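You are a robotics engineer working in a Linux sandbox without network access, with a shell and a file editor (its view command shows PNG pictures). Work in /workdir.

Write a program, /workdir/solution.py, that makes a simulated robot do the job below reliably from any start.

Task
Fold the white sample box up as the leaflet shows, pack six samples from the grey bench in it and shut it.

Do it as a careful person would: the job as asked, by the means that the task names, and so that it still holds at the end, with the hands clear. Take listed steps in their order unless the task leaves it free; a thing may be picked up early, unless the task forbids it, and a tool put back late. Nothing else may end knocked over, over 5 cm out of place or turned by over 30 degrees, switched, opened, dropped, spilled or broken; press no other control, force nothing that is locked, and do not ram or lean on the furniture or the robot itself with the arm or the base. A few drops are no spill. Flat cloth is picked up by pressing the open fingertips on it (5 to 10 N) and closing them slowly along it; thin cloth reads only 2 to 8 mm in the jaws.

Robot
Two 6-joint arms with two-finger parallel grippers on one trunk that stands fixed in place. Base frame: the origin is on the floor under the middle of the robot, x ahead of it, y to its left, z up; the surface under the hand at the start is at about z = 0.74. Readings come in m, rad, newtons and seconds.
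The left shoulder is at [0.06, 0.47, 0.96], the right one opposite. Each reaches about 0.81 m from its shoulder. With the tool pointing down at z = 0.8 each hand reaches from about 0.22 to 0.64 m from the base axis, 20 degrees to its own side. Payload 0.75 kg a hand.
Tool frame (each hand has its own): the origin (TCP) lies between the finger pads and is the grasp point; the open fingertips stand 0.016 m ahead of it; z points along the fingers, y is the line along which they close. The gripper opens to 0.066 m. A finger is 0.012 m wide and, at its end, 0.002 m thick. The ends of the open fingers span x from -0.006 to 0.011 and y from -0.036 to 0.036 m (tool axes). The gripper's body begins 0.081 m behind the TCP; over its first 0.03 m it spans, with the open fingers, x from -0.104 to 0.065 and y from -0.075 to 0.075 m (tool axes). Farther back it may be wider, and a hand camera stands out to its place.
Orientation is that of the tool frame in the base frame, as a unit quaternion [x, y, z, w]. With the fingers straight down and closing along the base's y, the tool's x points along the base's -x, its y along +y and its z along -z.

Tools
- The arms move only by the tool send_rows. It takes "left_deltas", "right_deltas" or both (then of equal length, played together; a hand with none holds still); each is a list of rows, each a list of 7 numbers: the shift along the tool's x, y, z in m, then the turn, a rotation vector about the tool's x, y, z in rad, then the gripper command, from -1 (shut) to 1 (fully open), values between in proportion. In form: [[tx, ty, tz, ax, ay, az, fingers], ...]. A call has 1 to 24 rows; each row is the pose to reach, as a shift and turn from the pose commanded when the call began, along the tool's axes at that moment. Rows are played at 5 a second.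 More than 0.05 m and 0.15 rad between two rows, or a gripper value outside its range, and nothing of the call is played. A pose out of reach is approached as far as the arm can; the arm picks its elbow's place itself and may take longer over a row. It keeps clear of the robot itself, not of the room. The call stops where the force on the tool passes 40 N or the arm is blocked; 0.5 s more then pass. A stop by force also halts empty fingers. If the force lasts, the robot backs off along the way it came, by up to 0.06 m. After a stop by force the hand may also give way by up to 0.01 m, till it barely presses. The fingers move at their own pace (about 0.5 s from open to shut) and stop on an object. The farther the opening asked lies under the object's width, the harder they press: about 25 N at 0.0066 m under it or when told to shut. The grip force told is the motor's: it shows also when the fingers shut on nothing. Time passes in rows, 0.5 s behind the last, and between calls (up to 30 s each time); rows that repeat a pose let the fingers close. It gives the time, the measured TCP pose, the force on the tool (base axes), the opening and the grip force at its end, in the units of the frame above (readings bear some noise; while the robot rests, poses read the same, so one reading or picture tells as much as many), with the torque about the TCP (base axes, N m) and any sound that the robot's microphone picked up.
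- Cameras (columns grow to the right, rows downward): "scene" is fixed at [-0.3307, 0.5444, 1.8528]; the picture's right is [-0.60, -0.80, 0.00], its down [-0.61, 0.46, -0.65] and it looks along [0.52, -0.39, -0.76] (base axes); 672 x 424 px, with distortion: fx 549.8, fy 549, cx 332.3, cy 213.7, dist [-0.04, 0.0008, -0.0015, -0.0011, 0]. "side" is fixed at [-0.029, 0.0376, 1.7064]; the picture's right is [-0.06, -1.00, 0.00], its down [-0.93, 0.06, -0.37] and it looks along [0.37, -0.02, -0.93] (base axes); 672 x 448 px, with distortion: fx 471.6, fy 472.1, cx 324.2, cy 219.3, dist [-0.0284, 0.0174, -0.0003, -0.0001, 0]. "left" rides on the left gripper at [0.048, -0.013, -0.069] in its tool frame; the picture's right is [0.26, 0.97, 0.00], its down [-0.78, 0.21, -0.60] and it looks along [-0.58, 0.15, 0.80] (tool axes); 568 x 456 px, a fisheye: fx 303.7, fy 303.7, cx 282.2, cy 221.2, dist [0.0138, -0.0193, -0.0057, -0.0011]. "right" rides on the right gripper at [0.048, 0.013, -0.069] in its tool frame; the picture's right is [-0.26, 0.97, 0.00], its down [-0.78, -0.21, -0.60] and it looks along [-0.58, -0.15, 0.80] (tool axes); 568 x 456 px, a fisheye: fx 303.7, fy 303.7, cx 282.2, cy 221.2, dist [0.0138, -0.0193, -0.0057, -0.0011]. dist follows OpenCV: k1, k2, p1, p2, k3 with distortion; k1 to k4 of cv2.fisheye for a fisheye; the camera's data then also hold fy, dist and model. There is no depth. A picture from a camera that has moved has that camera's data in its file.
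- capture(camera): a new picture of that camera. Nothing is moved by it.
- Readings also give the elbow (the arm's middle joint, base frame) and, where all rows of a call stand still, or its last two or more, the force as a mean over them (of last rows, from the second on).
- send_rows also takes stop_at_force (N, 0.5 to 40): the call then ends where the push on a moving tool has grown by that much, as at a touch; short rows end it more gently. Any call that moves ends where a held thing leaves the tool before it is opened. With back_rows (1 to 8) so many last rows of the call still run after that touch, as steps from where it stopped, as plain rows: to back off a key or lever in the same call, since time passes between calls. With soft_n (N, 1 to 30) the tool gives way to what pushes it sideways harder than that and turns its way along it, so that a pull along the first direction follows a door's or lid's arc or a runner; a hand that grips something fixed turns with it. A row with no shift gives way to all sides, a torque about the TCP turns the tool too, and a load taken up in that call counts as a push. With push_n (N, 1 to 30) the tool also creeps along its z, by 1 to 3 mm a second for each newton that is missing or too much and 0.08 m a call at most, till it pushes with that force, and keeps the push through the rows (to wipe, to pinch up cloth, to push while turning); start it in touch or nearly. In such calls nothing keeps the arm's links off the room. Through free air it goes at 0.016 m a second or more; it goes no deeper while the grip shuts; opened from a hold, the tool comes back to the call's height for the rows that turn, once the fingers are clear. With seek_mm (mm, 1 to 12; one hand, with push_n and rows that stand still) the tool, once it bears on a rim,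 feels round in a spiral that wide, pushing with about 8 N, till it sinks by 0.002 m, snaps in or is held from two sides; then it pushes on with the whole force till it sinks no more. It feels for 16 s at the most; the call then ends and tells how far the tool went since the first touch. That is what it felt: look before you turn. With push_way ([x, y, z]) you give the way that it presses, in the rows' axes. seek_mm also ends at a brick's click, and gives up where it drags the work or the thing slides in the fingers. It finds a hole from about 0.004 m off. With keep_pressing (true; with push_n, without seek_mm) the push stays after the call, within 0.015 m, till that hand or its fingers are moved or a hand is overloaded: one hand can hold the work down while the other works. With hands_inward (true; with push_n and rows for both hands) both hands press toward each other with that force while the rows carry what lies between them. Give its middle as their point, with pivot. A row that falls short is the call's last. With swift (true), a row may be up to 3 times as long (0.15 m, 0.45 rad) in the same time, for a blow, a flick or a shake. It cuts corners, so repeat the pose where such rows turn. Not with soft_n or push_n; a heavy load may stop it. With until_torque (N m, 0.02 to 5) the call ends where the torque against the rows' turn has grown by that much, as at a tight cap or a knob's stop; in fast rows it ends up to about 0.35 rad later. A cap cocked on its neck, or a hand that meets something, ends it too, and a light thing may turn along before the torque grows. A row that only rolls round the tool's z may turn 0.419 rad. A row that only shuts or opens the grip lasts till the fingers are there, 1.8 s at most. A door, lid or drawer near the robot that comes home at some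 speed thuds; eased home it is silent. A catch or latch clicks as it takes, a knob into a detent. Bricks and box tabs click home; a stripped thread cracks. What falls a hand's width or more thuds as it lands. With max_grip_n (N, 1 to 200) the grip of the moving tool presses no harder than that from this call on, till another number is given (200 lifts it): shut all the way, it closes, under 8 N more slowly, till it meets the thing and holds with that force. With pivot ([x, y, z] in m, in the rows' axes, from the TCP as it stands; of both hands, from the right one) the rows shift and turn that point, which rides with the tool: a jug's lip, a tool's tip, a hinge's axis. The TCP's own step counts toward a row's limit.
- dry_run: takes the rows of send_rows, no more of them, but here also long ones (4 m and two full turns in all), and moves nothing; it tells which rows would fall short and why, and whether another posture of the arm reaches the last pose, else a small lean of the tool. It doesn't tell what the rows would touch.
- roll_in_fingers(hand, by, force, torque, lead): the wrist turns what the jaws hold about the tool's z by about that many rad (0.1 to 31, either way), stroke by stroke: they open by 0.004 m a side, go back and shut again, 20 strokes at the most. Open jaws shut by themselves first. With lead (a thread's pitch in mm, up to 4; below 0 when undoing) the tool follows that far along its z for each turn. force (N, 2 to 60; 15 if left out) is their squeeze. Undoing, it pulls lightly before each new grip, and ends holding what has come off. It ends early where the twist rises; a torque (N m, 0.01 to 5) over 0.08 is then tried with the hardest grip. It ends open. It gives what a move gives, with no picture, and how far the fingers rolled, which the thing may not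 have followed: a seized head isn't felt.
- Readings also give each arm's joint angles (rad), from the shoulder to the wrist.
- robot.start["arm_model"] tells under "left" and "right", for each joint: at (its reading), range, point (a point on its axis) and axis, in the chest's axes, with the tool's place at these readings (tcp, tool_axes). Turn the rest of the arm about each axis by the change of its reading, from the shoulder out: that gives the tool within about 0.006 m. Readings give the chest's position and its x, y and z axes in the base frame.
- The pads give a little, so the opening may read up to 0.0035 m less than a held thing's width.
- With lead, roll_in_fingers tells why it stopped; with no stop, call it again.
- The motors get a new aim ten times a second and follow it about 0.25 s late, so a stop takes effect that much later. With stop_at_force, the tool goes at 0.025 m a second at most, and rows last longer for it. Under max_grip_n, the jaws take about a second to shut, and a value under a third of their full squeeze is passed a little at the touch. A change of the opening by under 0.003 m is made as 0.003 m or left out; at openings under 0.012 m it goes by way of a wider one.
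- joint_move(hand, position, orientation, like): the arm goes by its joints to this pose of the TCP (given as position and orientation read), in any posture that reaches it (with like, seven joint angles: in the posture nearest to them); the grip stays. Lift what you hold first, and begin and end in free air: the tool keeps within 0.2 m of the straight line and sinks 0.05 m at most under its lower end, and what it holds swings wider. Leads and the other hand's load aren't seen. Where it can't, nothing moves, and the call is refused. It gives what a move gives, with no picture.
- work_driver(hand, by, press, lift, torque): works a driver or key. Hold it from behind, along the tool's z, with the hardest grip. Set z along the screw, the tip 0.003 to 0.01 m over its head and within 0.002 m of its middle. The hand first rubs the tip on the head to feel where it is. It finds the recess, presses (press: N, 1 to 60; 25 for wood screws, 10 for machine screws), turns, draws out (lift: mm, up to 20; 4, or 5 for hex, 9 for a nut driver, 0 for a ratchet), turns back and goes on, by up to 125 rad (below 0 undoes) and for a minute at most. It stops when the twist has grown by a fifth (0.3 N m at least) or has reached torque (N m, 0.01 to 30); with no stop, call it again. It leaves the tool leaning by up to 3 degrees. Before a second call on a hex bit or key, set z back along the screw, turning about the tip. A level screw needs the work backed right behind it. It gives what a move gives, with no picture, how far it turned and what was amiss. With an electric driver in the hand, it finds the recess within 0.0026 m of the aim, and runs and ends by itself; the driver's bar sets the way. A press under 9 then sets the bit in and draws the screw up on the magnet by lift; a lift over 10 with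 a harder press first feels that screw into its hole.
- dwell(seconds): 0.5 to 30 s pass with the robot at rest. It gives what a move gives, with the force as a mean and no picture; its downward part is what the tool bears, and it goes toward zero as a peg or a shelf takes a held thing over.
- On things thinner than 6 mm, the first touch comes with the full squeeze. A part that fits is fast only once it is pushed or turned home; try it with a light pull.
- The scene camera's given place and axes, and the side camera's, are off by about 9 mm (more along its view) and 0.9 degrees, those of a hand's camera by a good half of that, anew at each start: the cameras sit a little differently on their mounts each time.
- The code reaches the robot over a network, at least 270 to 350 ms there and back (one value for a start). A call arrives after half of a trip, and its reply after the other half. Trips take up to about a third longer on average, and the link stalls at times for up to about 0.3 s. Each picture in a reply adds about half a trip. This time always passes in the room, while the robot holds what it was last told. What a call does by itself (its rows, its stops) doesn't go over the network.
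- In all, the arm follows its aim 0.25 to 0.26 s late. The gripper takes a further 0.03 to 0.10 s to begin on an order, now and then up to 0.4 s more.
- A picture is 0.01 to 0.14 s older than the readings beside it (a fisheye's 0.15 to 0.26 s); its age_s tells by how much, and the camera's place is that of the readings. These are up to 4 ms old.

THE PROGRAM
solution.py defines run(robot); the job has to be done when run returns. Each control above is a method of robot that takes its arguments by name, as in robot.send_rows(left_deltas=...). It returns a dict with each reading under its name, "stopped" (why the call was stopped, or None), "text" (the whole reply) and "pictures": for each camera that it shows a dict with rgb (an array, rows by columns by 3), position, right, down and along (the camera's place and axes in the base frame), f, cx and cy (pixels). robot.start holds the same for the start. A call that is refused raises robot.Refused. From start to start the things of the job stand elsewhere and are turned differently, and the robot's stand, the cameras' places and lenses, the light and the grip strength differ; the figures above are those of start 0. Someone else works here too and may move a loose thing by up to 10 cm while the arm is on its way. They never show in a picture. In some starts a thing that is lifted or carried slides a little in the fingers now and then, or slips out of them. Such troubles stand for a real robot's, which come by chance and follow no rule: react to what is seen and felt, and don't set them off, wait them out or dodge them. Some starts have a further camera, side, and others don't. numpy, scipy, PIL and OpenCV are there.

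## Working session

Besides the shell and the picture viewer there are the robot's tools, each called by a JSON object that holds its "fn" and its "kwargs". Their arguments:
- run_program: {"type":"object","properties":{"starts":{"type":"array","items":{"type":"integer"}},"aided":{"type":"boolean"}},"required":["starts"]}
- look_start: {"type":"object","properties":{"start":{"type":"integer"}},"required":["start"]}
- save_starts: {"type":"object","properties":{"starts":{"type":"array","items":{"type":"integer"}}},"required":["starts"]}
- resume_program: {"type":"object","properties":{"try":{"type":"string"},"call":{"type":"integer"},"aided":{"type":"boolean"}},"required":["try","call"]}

Start 0 reads:
clock: 0.0
left_position: [0.3393, 0.0966, 1.0106]
left_orientation: [0.002, 1.0, 0.01, -0.008]
left_force: [-0.5, 0.3, 0.1]
left_ft_torque: [0.0, -0.01, 0.0]
left_width: 0.0661
left_grasp_force: 0.1
left_joint angles: [0.929, 0.4, 0.0, 1.182, 0.002, 1.587, 0.923]
left_elbow: [0.163, 0.3329, 1.213]
right_position: [0.3318, -0.121, 1.0227]
right_orientation: [-0.002, 1.0, -0.009, -0.006]
right_force: [-0.9, 0.4, -1.3]
right_ft_torque: [0.0, -0.01, -0.01]
right_width: 0.0661
right_grasp_force: 0.1
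right_joint angles: [0.909, 0.304, 0.0, 1.286, 0.0, 1.573, 0.906]
right_elbow: [0.1499, -0.3538, 1.228]
chest position: [-0.0001, 0.0, 0.96]
chest axes: [[1.0, 0.0, 0.0], [0.0, 1.0, 0.0], [0.0, 0.0, 1.0]]
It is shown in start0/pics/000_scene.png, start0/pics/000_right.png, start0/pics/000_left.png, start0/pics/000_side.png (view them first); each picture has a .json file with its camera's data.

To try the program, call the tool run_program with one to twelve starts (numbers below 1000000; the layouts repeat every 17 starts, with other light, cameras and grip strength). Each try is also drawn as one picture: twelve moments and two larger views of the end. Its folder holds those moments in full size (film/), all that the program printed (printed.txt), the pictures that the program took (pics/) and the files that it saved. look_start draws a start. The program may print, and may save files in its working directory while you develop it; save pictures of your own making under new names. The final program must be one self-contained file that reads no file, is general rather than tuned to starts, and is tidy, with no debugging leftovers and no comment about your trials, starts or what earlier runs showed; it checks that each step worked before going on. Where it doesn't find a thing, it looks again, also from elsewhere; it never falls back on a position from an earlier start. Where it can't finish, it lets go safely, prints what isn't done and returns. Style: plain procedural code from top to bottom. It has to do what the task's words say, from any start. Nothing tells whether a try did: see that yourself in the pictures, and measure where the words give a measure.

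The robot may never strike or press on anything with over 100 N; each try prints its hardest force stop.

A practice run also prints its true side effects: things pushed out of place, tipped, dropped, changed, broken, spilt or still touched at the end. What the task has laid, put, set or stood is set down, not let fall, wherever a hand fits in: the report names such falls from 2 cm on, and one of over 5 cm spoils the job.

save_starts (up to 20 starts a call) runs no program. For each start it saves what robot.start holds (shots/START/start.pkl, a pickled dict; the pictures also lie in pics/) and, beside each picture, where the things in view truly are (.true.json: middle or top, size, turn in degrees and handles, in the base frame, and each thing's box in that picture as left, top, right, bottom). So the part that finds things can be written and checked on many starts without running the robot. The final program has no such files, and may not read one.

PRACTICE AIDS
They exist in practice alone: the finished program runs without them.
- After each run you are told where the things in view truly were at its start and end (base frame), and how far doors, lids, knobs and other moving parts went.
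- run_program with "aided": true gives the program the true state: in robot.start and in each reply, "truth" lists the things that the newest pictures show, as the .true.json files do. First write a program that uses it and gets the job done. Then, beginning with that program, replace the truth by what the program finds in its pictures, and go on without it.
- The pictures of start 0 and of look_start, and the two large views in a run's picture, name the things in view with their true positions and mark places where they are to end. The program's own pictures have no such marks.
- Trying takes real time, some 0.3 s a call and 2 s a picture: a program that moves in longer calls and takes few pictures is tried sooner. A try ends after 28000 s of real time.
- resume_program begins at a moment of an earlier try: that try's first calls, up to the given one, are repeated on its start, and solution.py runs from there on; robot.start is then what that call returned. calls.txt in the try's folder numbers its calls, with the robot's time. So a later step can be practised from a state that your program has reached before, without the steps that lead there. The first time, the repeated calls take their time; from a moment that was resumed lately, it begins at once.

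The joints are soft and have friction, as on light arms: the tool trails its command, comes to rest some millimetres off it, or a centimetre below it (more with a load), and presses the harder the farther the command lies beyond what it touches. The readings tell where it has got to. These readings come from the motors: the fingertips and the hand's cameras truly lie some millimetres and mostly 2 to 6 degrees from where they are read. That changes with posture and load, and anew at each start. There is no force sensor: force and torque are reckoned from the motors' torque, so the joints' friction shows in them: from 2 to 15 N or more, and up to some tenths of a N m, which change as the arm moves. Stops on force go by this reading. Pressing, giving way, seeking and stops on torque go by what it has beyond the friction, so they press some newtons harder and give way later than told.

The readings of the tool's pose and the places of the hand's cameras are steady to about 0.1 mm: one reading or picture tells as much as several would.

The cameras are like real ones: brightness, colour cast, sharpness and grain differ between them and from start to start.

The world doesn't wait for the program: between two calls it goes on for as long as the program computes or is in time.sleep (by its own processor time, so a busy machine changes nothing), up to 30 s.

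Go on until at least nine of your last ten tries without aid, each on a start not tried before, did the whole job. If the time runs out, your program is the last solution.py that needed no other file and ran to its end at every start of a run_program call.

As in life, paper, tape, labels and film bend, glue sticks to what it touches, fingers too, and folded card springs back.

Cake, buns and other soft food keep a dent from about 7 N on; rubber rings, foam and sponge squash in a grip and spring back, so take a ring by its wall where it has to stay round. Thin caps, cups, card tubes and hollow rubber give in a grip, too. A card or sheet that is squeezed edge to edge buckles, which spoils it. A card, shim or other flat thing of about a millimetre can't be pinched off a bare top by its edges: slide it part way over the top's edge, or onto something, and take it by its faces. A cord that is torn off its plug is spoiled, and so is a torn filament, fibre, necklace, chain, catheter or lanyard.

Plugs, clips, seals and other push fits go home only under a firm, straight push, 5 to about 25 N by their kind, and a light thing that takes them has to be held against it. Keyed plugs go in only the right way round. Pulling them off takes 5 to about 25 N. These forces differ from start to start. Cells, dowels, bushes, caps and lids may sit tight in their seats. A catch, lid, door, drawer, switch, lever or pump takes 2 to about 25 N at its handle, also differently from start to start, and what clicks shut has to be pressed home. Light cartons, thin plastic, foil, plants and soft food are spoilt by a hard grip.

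```bash
cd /workdir; ls -laR . | head -50; cat start0/pics/*.json | head -150; nproc; free -g
```

```text
.:
total 16
drwxr-xr-x  4 agent agent 4096 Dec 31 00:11 .
drwxr-xr-x 22 root  root  4096 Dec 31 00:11 ..
drwxr-xr-x  2 agent agent 4096 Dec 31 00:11 pics
drwxr-xr-x  3 agent agent 4096 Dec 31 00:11 start0

./pics:
total 8
drwxr-xr-x 2 agent agent 4096 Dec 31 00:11 .
drwxr-xr-x 4 agent agent 4096 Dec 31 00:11 ..

./start0:
total 12
drwxr-xr-x 3 agent agent 4096 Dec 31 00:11 .
drwxr-xr-x 4 agent agent 4096 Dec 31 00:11 ..
drwxr-xr-x 2 agent agent 4096 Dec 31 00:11 pics

./start0/pics:
total 1456
drwxr-xr-x 2 agent agent   4096 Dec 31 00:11 .
drwxr-xr-x 3 agent agent   4096 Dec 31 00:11 ..
-rw-r--r-- 1 agent agent    275 Jan  1  1970 000_left.json
-rw-r--r-- 1 agent agent 330945 Jan  1  1970 000_left.png
-rw-r--r-- 1 agent agent    278 Jan  1  1970 000_right.json
-rw-r--r-- 1 agent agent 350283 Jan  1  1970 000_right.png
-rw-r--r-- 1 agent agent    276 Jan  1  1970 000_scene.json
-rw-r--r-- 1 agent agent 380855 Jan  1  1970 000_scene.png
-rw-r--r-- 1 agent agent    277 Jan  1  1970 000_side.json
-rw-r--r-- 1 agent agent 399557 Jan  1  1970 000_side.png
{"position": [0.2919, 0.0827, 1.0808], "right": [-0.2523, 0.9674, 0.0224], "down": [0.7848, 0.1911, 0.5895], "along": [0.566, 0.1662, -0.8075], "f": 303.7, "cx": 282.2, "cy": 221.2, "fy": 303.7, "dist": [0.0138, -0.0193, -0.0057, -0.0011], "model": "fisheye", "age_s": 0.202}{"position": [0.2838, -0.1069, 1.0914], "right": [0.2518, 0.9676, -0.0193], "down": [0.7829, -0.1919, 0.5918], "along": [0.569, -0.1642, -0.8058], "f": 303.7, "cx": 282.2, "cy": 221.2, "fy": 303.7, "dist": [0.0138, -0.0193, -0.0057, -0.0011], "model": "fisheye", "age_s": 0.228}{"position": [-0.3307, 0.5444, 1.8528], "right": [-0.6026, -0.798, 0.0], "down":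 [-0.6096, 0.4603, -0.6454], "along": [0.515, -0.3889, -0.7639], "f": 549.8, "cx": 332.3, "cy": 213.7, "fy": 549.0, "dist": [-0.04, 0.0008, -0.0015, -0.0011, 0], "model": "radial", "age_s": 0.103}{"position": [-0.029, 0.0376, 1.7064], "right": [-0.0643, -0.9979, 0.0], "down": [-0.9259, 0.0597, -0.373], "along": [0.3722, -0.024, -0.9278], "f": 471.6, "cx": 324.2, "cy": 219.3, "fy": 472.1, "dist": [-0.0284, 0.0174, -0.0003, -0.0001, 0], "model": "radial", "age_s": 0.053}2
               total        used        free      shared  buff/cache   available
Mem:               3           0           3           0           0           3
Swap:              0           0           0
```

View /workdir/start0/pics/000_scene.png

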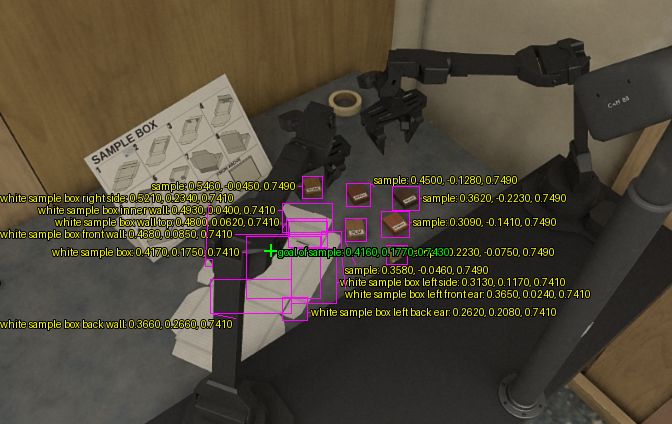

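View /workdir/start0/pics/000_side.png

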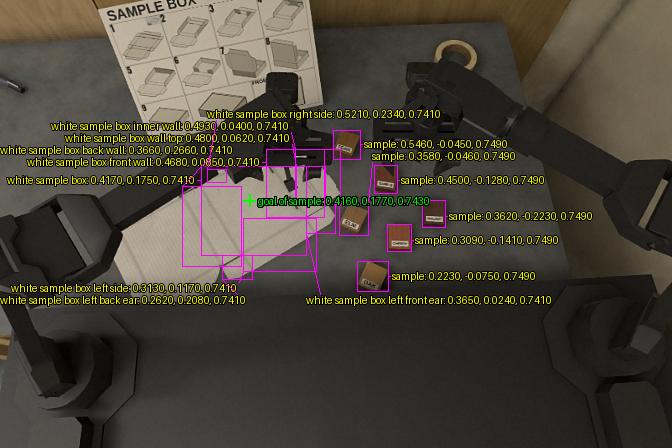

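View /workdir/start0/pics/000_left.png

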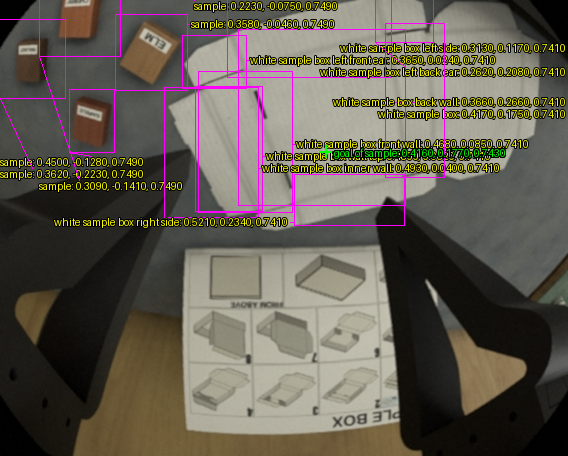

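View /workdir/start0/pics/000_right.png

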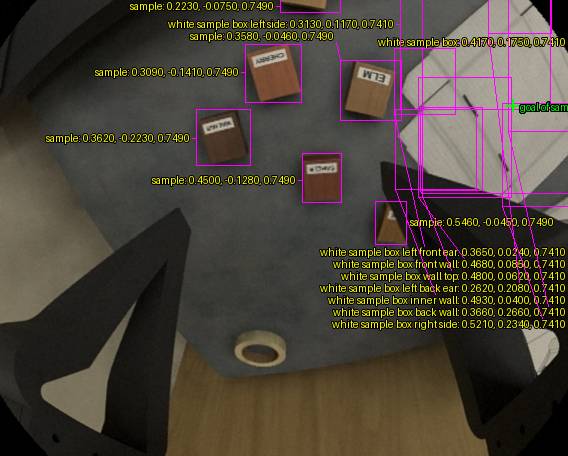

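{"fn": "save_starts", "kwargs": {"starts": [0,1,2,3,4,5,6,7,8,9,10,11,12,13,14,15,16]}}

```text
shots/0: start.pkl, pics/000_scene.true.json, pics/000_right.true.json, pics/000_left.true.json, pics/000_side.true.json
shots/1: start.pkl, pics/000_scene.true.json, pics/000_right.true.json, pics/000_left.true.json, pics/000_side.true.json
shots/2: start.pkl, pics/000_scene.true.json, pics/000_right.true.json, pics/000_left.true.json, pics/000_side.true.json
shots/3: start.pkl, pics/000_scene.true.json, pics/000_right.true.json, pics/000_left.true.json, pics/000_side.true.json
shots/4: start.pkl, pics/000_scene.true.json, pics/000_right.true.json, pics/000_left.true.json, pics/000_side.true.json
shots/5: start.pkl, pics/000_scene.true.json, pics/000_right.true.json, pics/000_left.true.json, pics/000_side.true.json
shots/6: start.pkl, pics/000_scene.true.json, pics/000_right.true.json, pics/000_left.true.json, pics/000_side.true.json
shots/7: start.pkl, pics/000_scene.true.json, pics/000_right.true.json, pics/000_left.true.json, pics/000_side.true.json
shots/8: start.pkl, pics/000_scene.true.json, pics/000_right.true.json, pics/000_left.true.json, pics/000_side.true.json
shots/9: start.pkl, pics/000_scene.true.json, pics/000_right.true.json, pics/000_left.true.json, pics/000_side.true.json
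shots/10: start.pkl, pics/000_scene.true.json, pics/000_right.true.json, pics/000_left.true.json, pics/000_side.true.json
shots/11: start.pkl, pics/000_scene.true.json, pics/000_right.true.json, pics/000_left.true.json, pics/000_side.true.json
shots/12: start.pkl, pics/000_scene.true.json, pics/000_right.true.json, pics/000_left.true.json, pics/000_side.true.json
shots/13: start.pkl, pics/000_scene.true.json, pics/000_right.true.json, pics/000_left.true.json, pics/000_side.true.json
shots/14: start.pkl, pics/000_scene.true.json, pics/000_right.true.json, pics/000_left.true.json, pics/000_side.true.json
shots/15: start.pkl, pics/000_scene.true.json, pics/000_right.true.json, pics/000_left.true.json, pics/000_side.true.json
shots/16: start.pkl, pics/000_scene.true.json, pics/000_right.true.json, pics/000_left.true.json, pics/000_side.true.json
```

```bash
cd /workdir; ls -R shots/0; cat shots/0/pics/000_scene.true.json; python3 -c "
import pickle
s=pickle.load(open('shots/0/start.pkl','rb'))
for k,v in s.items():
    if k=='pictures':
        for c,p in v.items(): print(c,{a:(b if a!='rgb' else b.shape) for a,b in p.items()})
    else: print(k,v)
"; python3 --version; pip list 2>/dev/null
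```

```text
shots/0:
pics
start.pkl

shots/0/pics:
000_left.json
000_left.png
000_left.true.json
000_right.json
000_right.png
000_right.true.json
000_scene.json
000_scene.png
000_scene.true.json
000_side.json
000_side.png
000_side.true.json
{"time_s": 0.0, "things": [{"name": "white sample box", "centre": [0.417, 0.175, 0.741], "size": [0.193, 0.163, 0.003], "yaw": 29.0, "tilt": 0, "foot_top_z": [0.74, 0.743], "box": [246, 236, 320, 298]}, {"name": "sample", "centre": [0.546, -0.045, 0.749], "size": [0.046, 0.056, 0.018], "yaw": -113.0, "tilt": 0, "foot_top_z": [0.74, 0.758], "box": [302, 176, 322, 198]}, {"name": "white sample box inside", "top": [0.416, 0.177, 0.743], "size": [0.166, 0.126], "yaw": 29.0}, {"name": "sample", "centre": [0.45, -0.128, 0.749], "size": [0.046, 0.056, 0.018], "yaw": -103.0, "tilt": 0, "foot_top_z": [0.74, 0.758], "box": [346, 183, 370, 206]}, {"name": "sample", "centre": [0.358, -0.046, 0.749], "size": [0.046, 0.056, 0.018], "yaw": -118.0, "tilt": 0, "foot_top_z": [0.74, 0.758], "box": [345, 218, 366, 241]}, {"name": "sample", "centre": [0.223, -0.075, 0.749], "size": [0.046, 0.056, 0.018], "yaw": -118.0, "tilt": 0, "foot_top_z": [0.74, 0.758], "box": [386, 245, 407, 264]}, {"name": "sample", "centre": [0.362, -0.223, 0.749], "size": [0.046, 0.056, 0.018], "yaw": -96.0, "tilt": 0, "foot_top_z": [0.74, 0.758], "box": [392, 186, 419, 210]}, {"name": "sample", "centre": [0.309, -0.141, 0.749], "size": [0.046, 0.056, 0.018], "yaw": -95.0, "tilt": 0, "foot_top_z": [0.74, 0.758], "box": [381, 211, 409, 237]}, {"name": "white sample box left side", "centre": [0.313, 0.117, 0.741], "moves": "turns", "axis": [-0.49, 0.87, 0.0], "pivot": [0.333, 0.128, 0.741], "now": 0.0, "shut_open": [90.0, 0.0], "box": [291, 248, 336, 303]}, {"name": "white sample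 box left front ear", "centre": [0.365, 0.024, 0.741], "handles": [[0.384, 0.009, 0.741]], "moves": "turns", "axis": [-0.87, -0.49, 0.0], "pivot": [0.351, 0.049, 0.741], "now": -0.0, "shut_open": [90.0, 0.0], "box": [321, 231, 341, 253]}, {"name": "white sample box front wall", "centre": [0.468, 0.085, 0.741], "moves": "turns", "axis": [-0.87, -0.49, 0.0], "pivot": [0.457, 0.104, 0.741], "now": -0.0, "shut_open": [90.0, 0.0], "box": [288, 221, 327, 247]}, {"name": "white sample box wall top", "centre": [0.48, 0.062, 0.741], "moves": "turns", "axis": [-0.87, -0.49, 0.0], "pivot": [0.479, 0.065, 0.741], "now": -0.0, "shut_open": [90.0, 0.0], "box": [286, 218, 326, 234]}, {"name": "white sample box left back ear", "centre": [0.262, 0.208, 0.741], "handles": [[0.261, 0.229, 0.741]], "moves": "turns", "axis": [0.87, 0.49, 0.0], "pivot": [0.274, 0.185, 0.741], "now": 0.0, "shut_open": [90.0, 0.0], "box": [282, 297, 307, 320]}, {"name": "white sample box inner wall", "centre": [0.493, 0.04, 0.741], "handles": [[0.5, 0.027, 0.741]], "moves": "turns", "axis": [-0.87, -0.49, 0.0], "pivot": [0.482, 0.059, 0.741], "now": 0.0, "shut_open": [90.0, 0.0], "box": [282, 203, 332, 232]}, {"name": "white sample box back wall", "centre": [0.366, 0.266, 0.741], "moves": "turns", "axis": [0.87, 0.49, 0.0], "pivot": [0.377, 0.247, 0.741], "now": -0.0, "shut_open": [90.0, 0.0], "box": [210, 279, 291, 313]}, {"name": "white sample box right side", "centre": [0.521, 0.234, 0.741], "moves": "turns", "axis": [0.49, -0.87, 0.0], "pivot": [0.501, 0.223, 0.741], "now": 0.0, "shut_open": [90.0, 0.0], "box": [205, 259, 212, 266]}]}stopped None
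text clock: 0.0
left_position: [0.3393, 0.0966, 1.0106]
left_orientation: [0.002, 1.0, 0.01, -0.008]
left_force: [-0.5, 0.3, 0.1]
left_ft_torque: [0.0, -0.01, 0.0]
left_width: 0.0661
left_grasp_force: 0.1
left_joint angles: [0.929, 0.4, 0.0, 1.182, 0.002, 1.587, 0.923]
left_elbow: [0.163, 0.3329, 1.213]
right_position: [0.3318, -0.121, 1.0227]
right_orientation: [-0.002, 1.0, -0.009, -0.006]
right_force: [-0.9, 0.4, -1.3]
right_ft_torque: [0.0, -0.01, -0.01]
right_width: 0.0661
right_grasp_force: 0.1
right_joint angles: [0.909, 0.304, 0.0, 1.286, 0.0, 1.573, 0.906]
right_elbow: [0.1499, -0.3538, 1.228]
chest position: [-0.0001, 0.0, 0.96]
chest axes: [[1.0, 0.0, 0.0], [0.0, 1.0, 0.0], [0.0, 0.0, 1.0]]
clock 0.0
left_position [0.3393, 0.0966, 1.0106]
left_orientation [0.002, 1.0, 0.01, -0.008]
left_force [-0.5, 0.3, 0.1]
left_ft_torque [0.0, -0.01, 0.0]
left_width 0.0661
left_grasp_force 0.1
left_joint angles [0.929, 0.4, 0.0, 1.182, 0.002, 1.587, 0.923]
left_elbow [0.163, 0.3329, 1.213]
right_position [0.3318, -0.121, 1.0227]
right_orientation [-0.002, 1.0, -0.009, -0.006]
right_force [-0.9, 0.4, -1.3]
right_ft_torque [0.0, -0.01, -0.01]
right_width 0.0661
right_grasp_force 0.1
right_joint angles [0.909, 0.304, 0.0, 1.286, 0.0, 1.573, 0.906]
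right_elbow [0.1499, -0.3538, 1.228]
chest position [-0.0001, 0.0, 0.96]
chest axes [[1.0, 0.0, 0.0], [0.0, 1.0, 0.0], [0.0, 0.0, 1.0]]
scene {'position': array([-0.3307,  0.5444,  1.8528]), 'right': array([-0.6026, -0.798 ,  0.    ]), 'down': array([-0.6096,  0.4603, -0.6454]), 'along': array([ 0.515 , -0.3889, -0.7639]), 'f': 549.8, 'cx': 332.3, 'cy': 213.7, 'fy': 549.0, 'dist': array([-0.04  ,  0.0008, -0.0015, -0.0011,  0.    ]), 'model': 'radial', 'age_s': 0.103, 'rgb': (424, 672, 3)}
right {'position': array([ 0.2838, -0.1069,  1.0914]), 'right': array([ 0.2518,  0.9676, -0.0193]), 'down': array([ 0.7829, -0.1919,  0.5918]), 'along': array([ 0.569 , -0.1642, -0.8058]), 'f': 303.7, 'cx': 282.2, 'cy': 221.2, 'fy': 303.7, 'dist': array([ 0.0138, -0.0193, -0.0057, -0.0011]), 'model': 'fisheye', 'age_s': 0.228, 'rgb': (456, 568, 3)}
left {'position': array([0.2919, 0.0827, 1.0808]), 'right': array([-0.2523,  0.9674,  0.0224]), 'down': array([0.7848, 0.1911, 0.5895]), 'along': array([ 0.566 ,  0.1662, -0.8075]), 'f': 303.7, 'cx': 282.2, 'cy': 221.2, 'fy': 303.7, 'dist': array([ 0.0138, -0.0193, -0.0057, -0.0011]), 'model': 'fisheye', 'age_s': 0.202, 'rgb': (456, 568, 3)}
side {'position': array([-0.029 ,  0.0376,  1.7064]), 'right': array([-0.0643, -0.9979,  0.    ]), 'down': array([-0.9259,  0.0597, -0.373 ]), 'along': array([ 0.3722, -0.024 , -0.9278]), 'f': 471.6, 'cx': 324.2, 'cy': 219.3, 'fy': 472.1, 'dist': array([-0.0284,  0.0174, -0.0003, -0.0001,  0.    ]), 'model': 'radial', 'age_s': 0.053, 'rgb': (448, 672, 3)}
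arm_model {'left': {'at': [0.92799, 0.39898, 0.0, 1.18176, 0.00122, 1.58616, 0.92258], 'range': [[-3.05433, 3.05433], [-1.81514, 1.22173], [0.0, 0.0], [0.03491, 3.10669], [-3.05433, 3.05433], [-1.8326, 2.19911], [-3.05433, 3.05433]], 'point': [[0.06, 0.47, -0.0481], [0.06, 0.47, 0.0], [0.06, 0.47, 0.0], [0.1628, 0.3328, 0.2533], [0.2826, 0.1727, 0.2513], [0.3426, 0.0927, 0.2503], [0.3409, 0.0947, 0.1456]], 'axis': [[0.0, 0.0, -1.0], [0.8004, 0.5995, 0.0], [0.0, 0.0, 0.0], [0.8004, 0.5995, 0.0], [-0.5994, 0.8004, 0.0099], [0.8004, 0.5995, -0.0013], [0.0162, -0.0195, 0.9997]], 'slides': [False, False, False, False, False, False, False], 'tcp': [0.3394, 0.0966, 0.0506], 'tool_axes': [[-0.9999, 0.0045, 0.0155], [0.0048, 0.9998, 0.0194], [-0.0154, 0.0194, -0.9997]]}, 'right': {'at': [0.90984, 0.30404, 0.0, 1.28666, -0.0007, 1.57237, 0.90548], 'range': [[-3.05433, 3.05433], [-1.81514, 1.22173], [0.0, 0.0], [0.03491, 3.10669], [-3.05433, 3.05433], [-1.8326, 2.19911], [-3.05433, 3.05433]], 'point': [[0.06, -0.47, -0.048], [0.06, -0.47, 0.0], [0.06, -0.47, 0.0], [0.15, -0.3543, 0.2684], [0.2727, -0.1964, 0.2645], [0.3341, -0.1175, 0.2625], [0.3328, -0.1193, 0.1578]], 'axis': [[0.0, 0.0, 1.0], [-0.7894, 0.6138, 0.0], [0.0, 0.0, 0.0], [-0.7894, 0.6138, 0.0], [0.6137, 0.7893, -0.0198], [-0.7894, 0.6138, -0.0006], [-0.0126, -0.0173, -0.9998]], 'slides': [False, False, False, False, False, False, False], 'tcp': [0.3317, -0.1209, 0.0628], 'tool_axes': [[-0.9999, -0.0035, 0.0119], [-0.0037, 0.9998, -0.0172], [-0.0118, -0.0173, -0.9998]]}}
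Python 3.13.15
```

```bash
cd /workdir; python3 -c "
import numpy, scipy, cv2, PIL; print(numpy.__version__, scipy.__version__, cv2.__version__, PIL.__version__)
try:
    import matplotlib; print('mpl')
except Exception as e: print(e)
try:
    import mujoco; print('mujoco')
except Exception as e: print(e)
"
mkdir -p tmp
python3 -c "
import pickle, cv2, numpy as np
for cam in ['scene','side','left','right']:
    ims=[]
    for i in range(17):
        s=pickle.load(open(f'shots/{i}/start.pkl','rb'))
        if cam in s['pictures']:
            im=s['pictures'][cam]['rgb'][:,:,::-1].copy()
            print(cam,i,im.shape, s['pictures'][cam]['position'], s['pictures'][cam]['f'])
        else:
            im=np.zeros((100,100,3),np.uint8); print(cam,i,'none')
        im=cv2.resize(im,(640,420))
        cv2.putText(im,str(i),(5,25),0,1,(0,255,255),2)
        ims.append(im)
    ims.append(ims[-1]*0)
    for k in range(2):
        cv2.imwrite(f'tmp/m_{cam}{k}.png',np.vstack([np.hstack(ims[k*9+r*3:k*9+r*3+3]) for r in range(3)]))
"
```

```text
2.3.5 1.16.1 4.12.0 12.3.0
No module named 'matplotlib'
mujoco
scene 0 (424, 672, 3) [-0.3307  0.5444  1.8528] 549.8
scene 1 (424, 672, 3) [0.0542 0.7806 1.3148] 502.5
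scene 2 (424, 672, 3) [0.3212 0.8043 1.4611] 380.3
scene 3 (424, 672, 3) [0.1734 0.8907 1.4134] 453.4
scene 4 (424, 672, 3) [0.2602 0.9053 1.4387] 457.2
scene 5 (424, 672, 3) [0.3557 0.7991 1.5647] 460.6
scene 6 (424, 672, 3) [-0.6491  0.8581  1.9964] 549.8
scene 7 (424, 672, 3) [0.4709 0.7954 1.4378] 409.4
scene 8 (424, 672, 3) [0.1185 0.8777 1.4192] 403.1
scene 9 (424, 672, 3) [0.2917 0.8216 1.4973] 398.5
scene 10 (424, 672, 3) [-3.0000e-04  1.1422e+00  1.6238e+00] 549.8
scene 11 (424, 672, 3) [0.0939 0.81   1.4366] 548.5
scene 12 (424, 672, 3) [0.2111 0.9037 1.3335] 474.1
scene 13 (424, 672, 3) [0.5063 0.867  1.3358] 406.0
scene 14 (424, 672, 3) [ 0.0708 -0.3125  1.5745] 490.3
scene 15 (424, 672, 3) [0.1081 0.7902 1.4786] 416.7
scene 16 (424, 672, 3) [0.1632 1.5745 1.6929] 549.8
side 0 (448, 672, 3) [-0.029   0.0376  1.7064] 471.6
side 1 (448, 672, 3) [0.1146 0.1483 1.7315] 519.4
side 2 (448, 672, 3) [0.1747 0.1238 1.7044] 502.8
side 3 (448, 672, 3) [-0.0073  0.2139  2.0867] 594.4
side 4 (448, 672, 3) [0.2454 0.1847 1.8036] 552.9
side 5 (448, 672, 3) [0.2755 0.2416 1.8231] 548.7
side 6 (448, 672, 3) [0.2293 0.0494 1.8013] 432.8
side 7 (448, 672, 3) [ 0.1942 -0.0024  1.7616] 405.1
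side 8 (448, 672, 3) [0.2537 0.1684 1.7708] 446.2
side 9 (448, 672, 3) [0.8274 0.1853 2.043 ] 594.4
side 10 (448, 672, 3) [0.0797 0.3385 2.0996] 594.4
side 11 (448, 672, 3) [0.578  0.0543 1.7668] 489.4
side 12 (448, 672, 3) [0.0542 0.2622 2.0835] 594.4
side 13 (448, 672, 3) [0.2598 0.5588 2.0165] 535.1
side 14 (448, 672, 3) [0.2052 0.3973 1.7696] 448.3
side 15 (448, 672, 3) [ 7.0000e-02 -1.2000e-03  2.1143e+00] 594.4
side 16 (448, 672, 3) [0.1998 0.258  1.7638] 552.9
left 0 (456, 568, 3) [0.2919 0.0827 1.0808] 303.7
left 1 (456, 568, 3) [0.2998 0.0467 1.0923] 303.7
left 2 (456, 568, 3) [0.3298 0.1652 1.0353] 303.7
left 3 (456, 568, 3) [0.3183 0.1911 1.1041] 303.7
left 4 (456, 568, 3) [0.3268 0.1744 1.0839] 303.7
left 5 (456, 568, 3) [0.2305 0.0694 1.1381] 303.7
left 6 (456, 568, 3) [0.2243 0.0849 1.1288] 303.7
left 7 (456, 568, 3) [0.2993 0.0533 1.1047] 303.7
left 8 (456, 568, 3) [0.3121 0.201  1.0596] 303.7
left 9 (456, 568, 3) [0.2807 0.121  1.0881] 303.7
left 10 (456, 568, 3) [0.2767 0.1284 1.0615] 303.7
left 11 (456, 568, 3) [0.2759 0.1288 1.1201] 303.7
left 12 (456, 568, 3) [0.3461 0.1244 1.0369] 303.7
left 13 (456, 568, 3) [0.2229 0.0892 1.1358] 303.7
left 14 (456, 568, 3) [0.4156 0.302  1.0629] 303.7
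left 15 (456, 568, 3) [0.2361 0.0452 1.1251] 303.7
left 16 (456, 568, 3) [0.3318 0.1645 1.0363] 303.7
right 0 (456, 568, 3) [ 0.2838 -0.1069  1.0914] 303.7
right 1 (456, 568, 3) [ 0.3033 -0.2119  1.0529] 303.7
right 2 (456, 568, 3) [ 0.2889 -0.0908  1.0794] 303.7
right 3 (456, 568, 3) [ 0.2915 -0.085   1.0731] 303.7
right 4 (456, 568, 3) [ 0.2274 -0.0789  1.1295] 303.7
right 5 (456, 568, 3) [ 0.3256 -0.1754  1.0856] 303.7
right 6 (456, 568, 3) [ 0.3084 -0.206   1.1189] 303.7
right 7 (456, 568, 3) [ 0.3036 -0.2123  1.1131] 303.7
right 8 (456, 568, 3) [ 0.2265 -0.0826  1.1213] 303.7
right 9 (456, 568, 3) [ 0.2897 -0.0919  1.1058] 303.7
right 10 (456, 568, 3) [ 0.2761 -0.1286  1.0691] 303.7
right 11 (456, 568, 3) [ 0.2848 -0.1037  1.1124] 303.7
right 12 (456, 568, 3) [ 0.3214 -0.1798  1.0377] 303.7
right 13 (456, 568, 3) [ 0.3196 -0.1841  1.0417] 303.7
right 14 (456, 568, 3) [ 0.2883 -0.0936  1.0432] 303.7
right 15 (456, 568, 3) [ 0.322  -0.1856  1.0796] 303.7
right 16 (456, 568, 3) [ 0.3222 -0.1838  1.0534] 303.7
```

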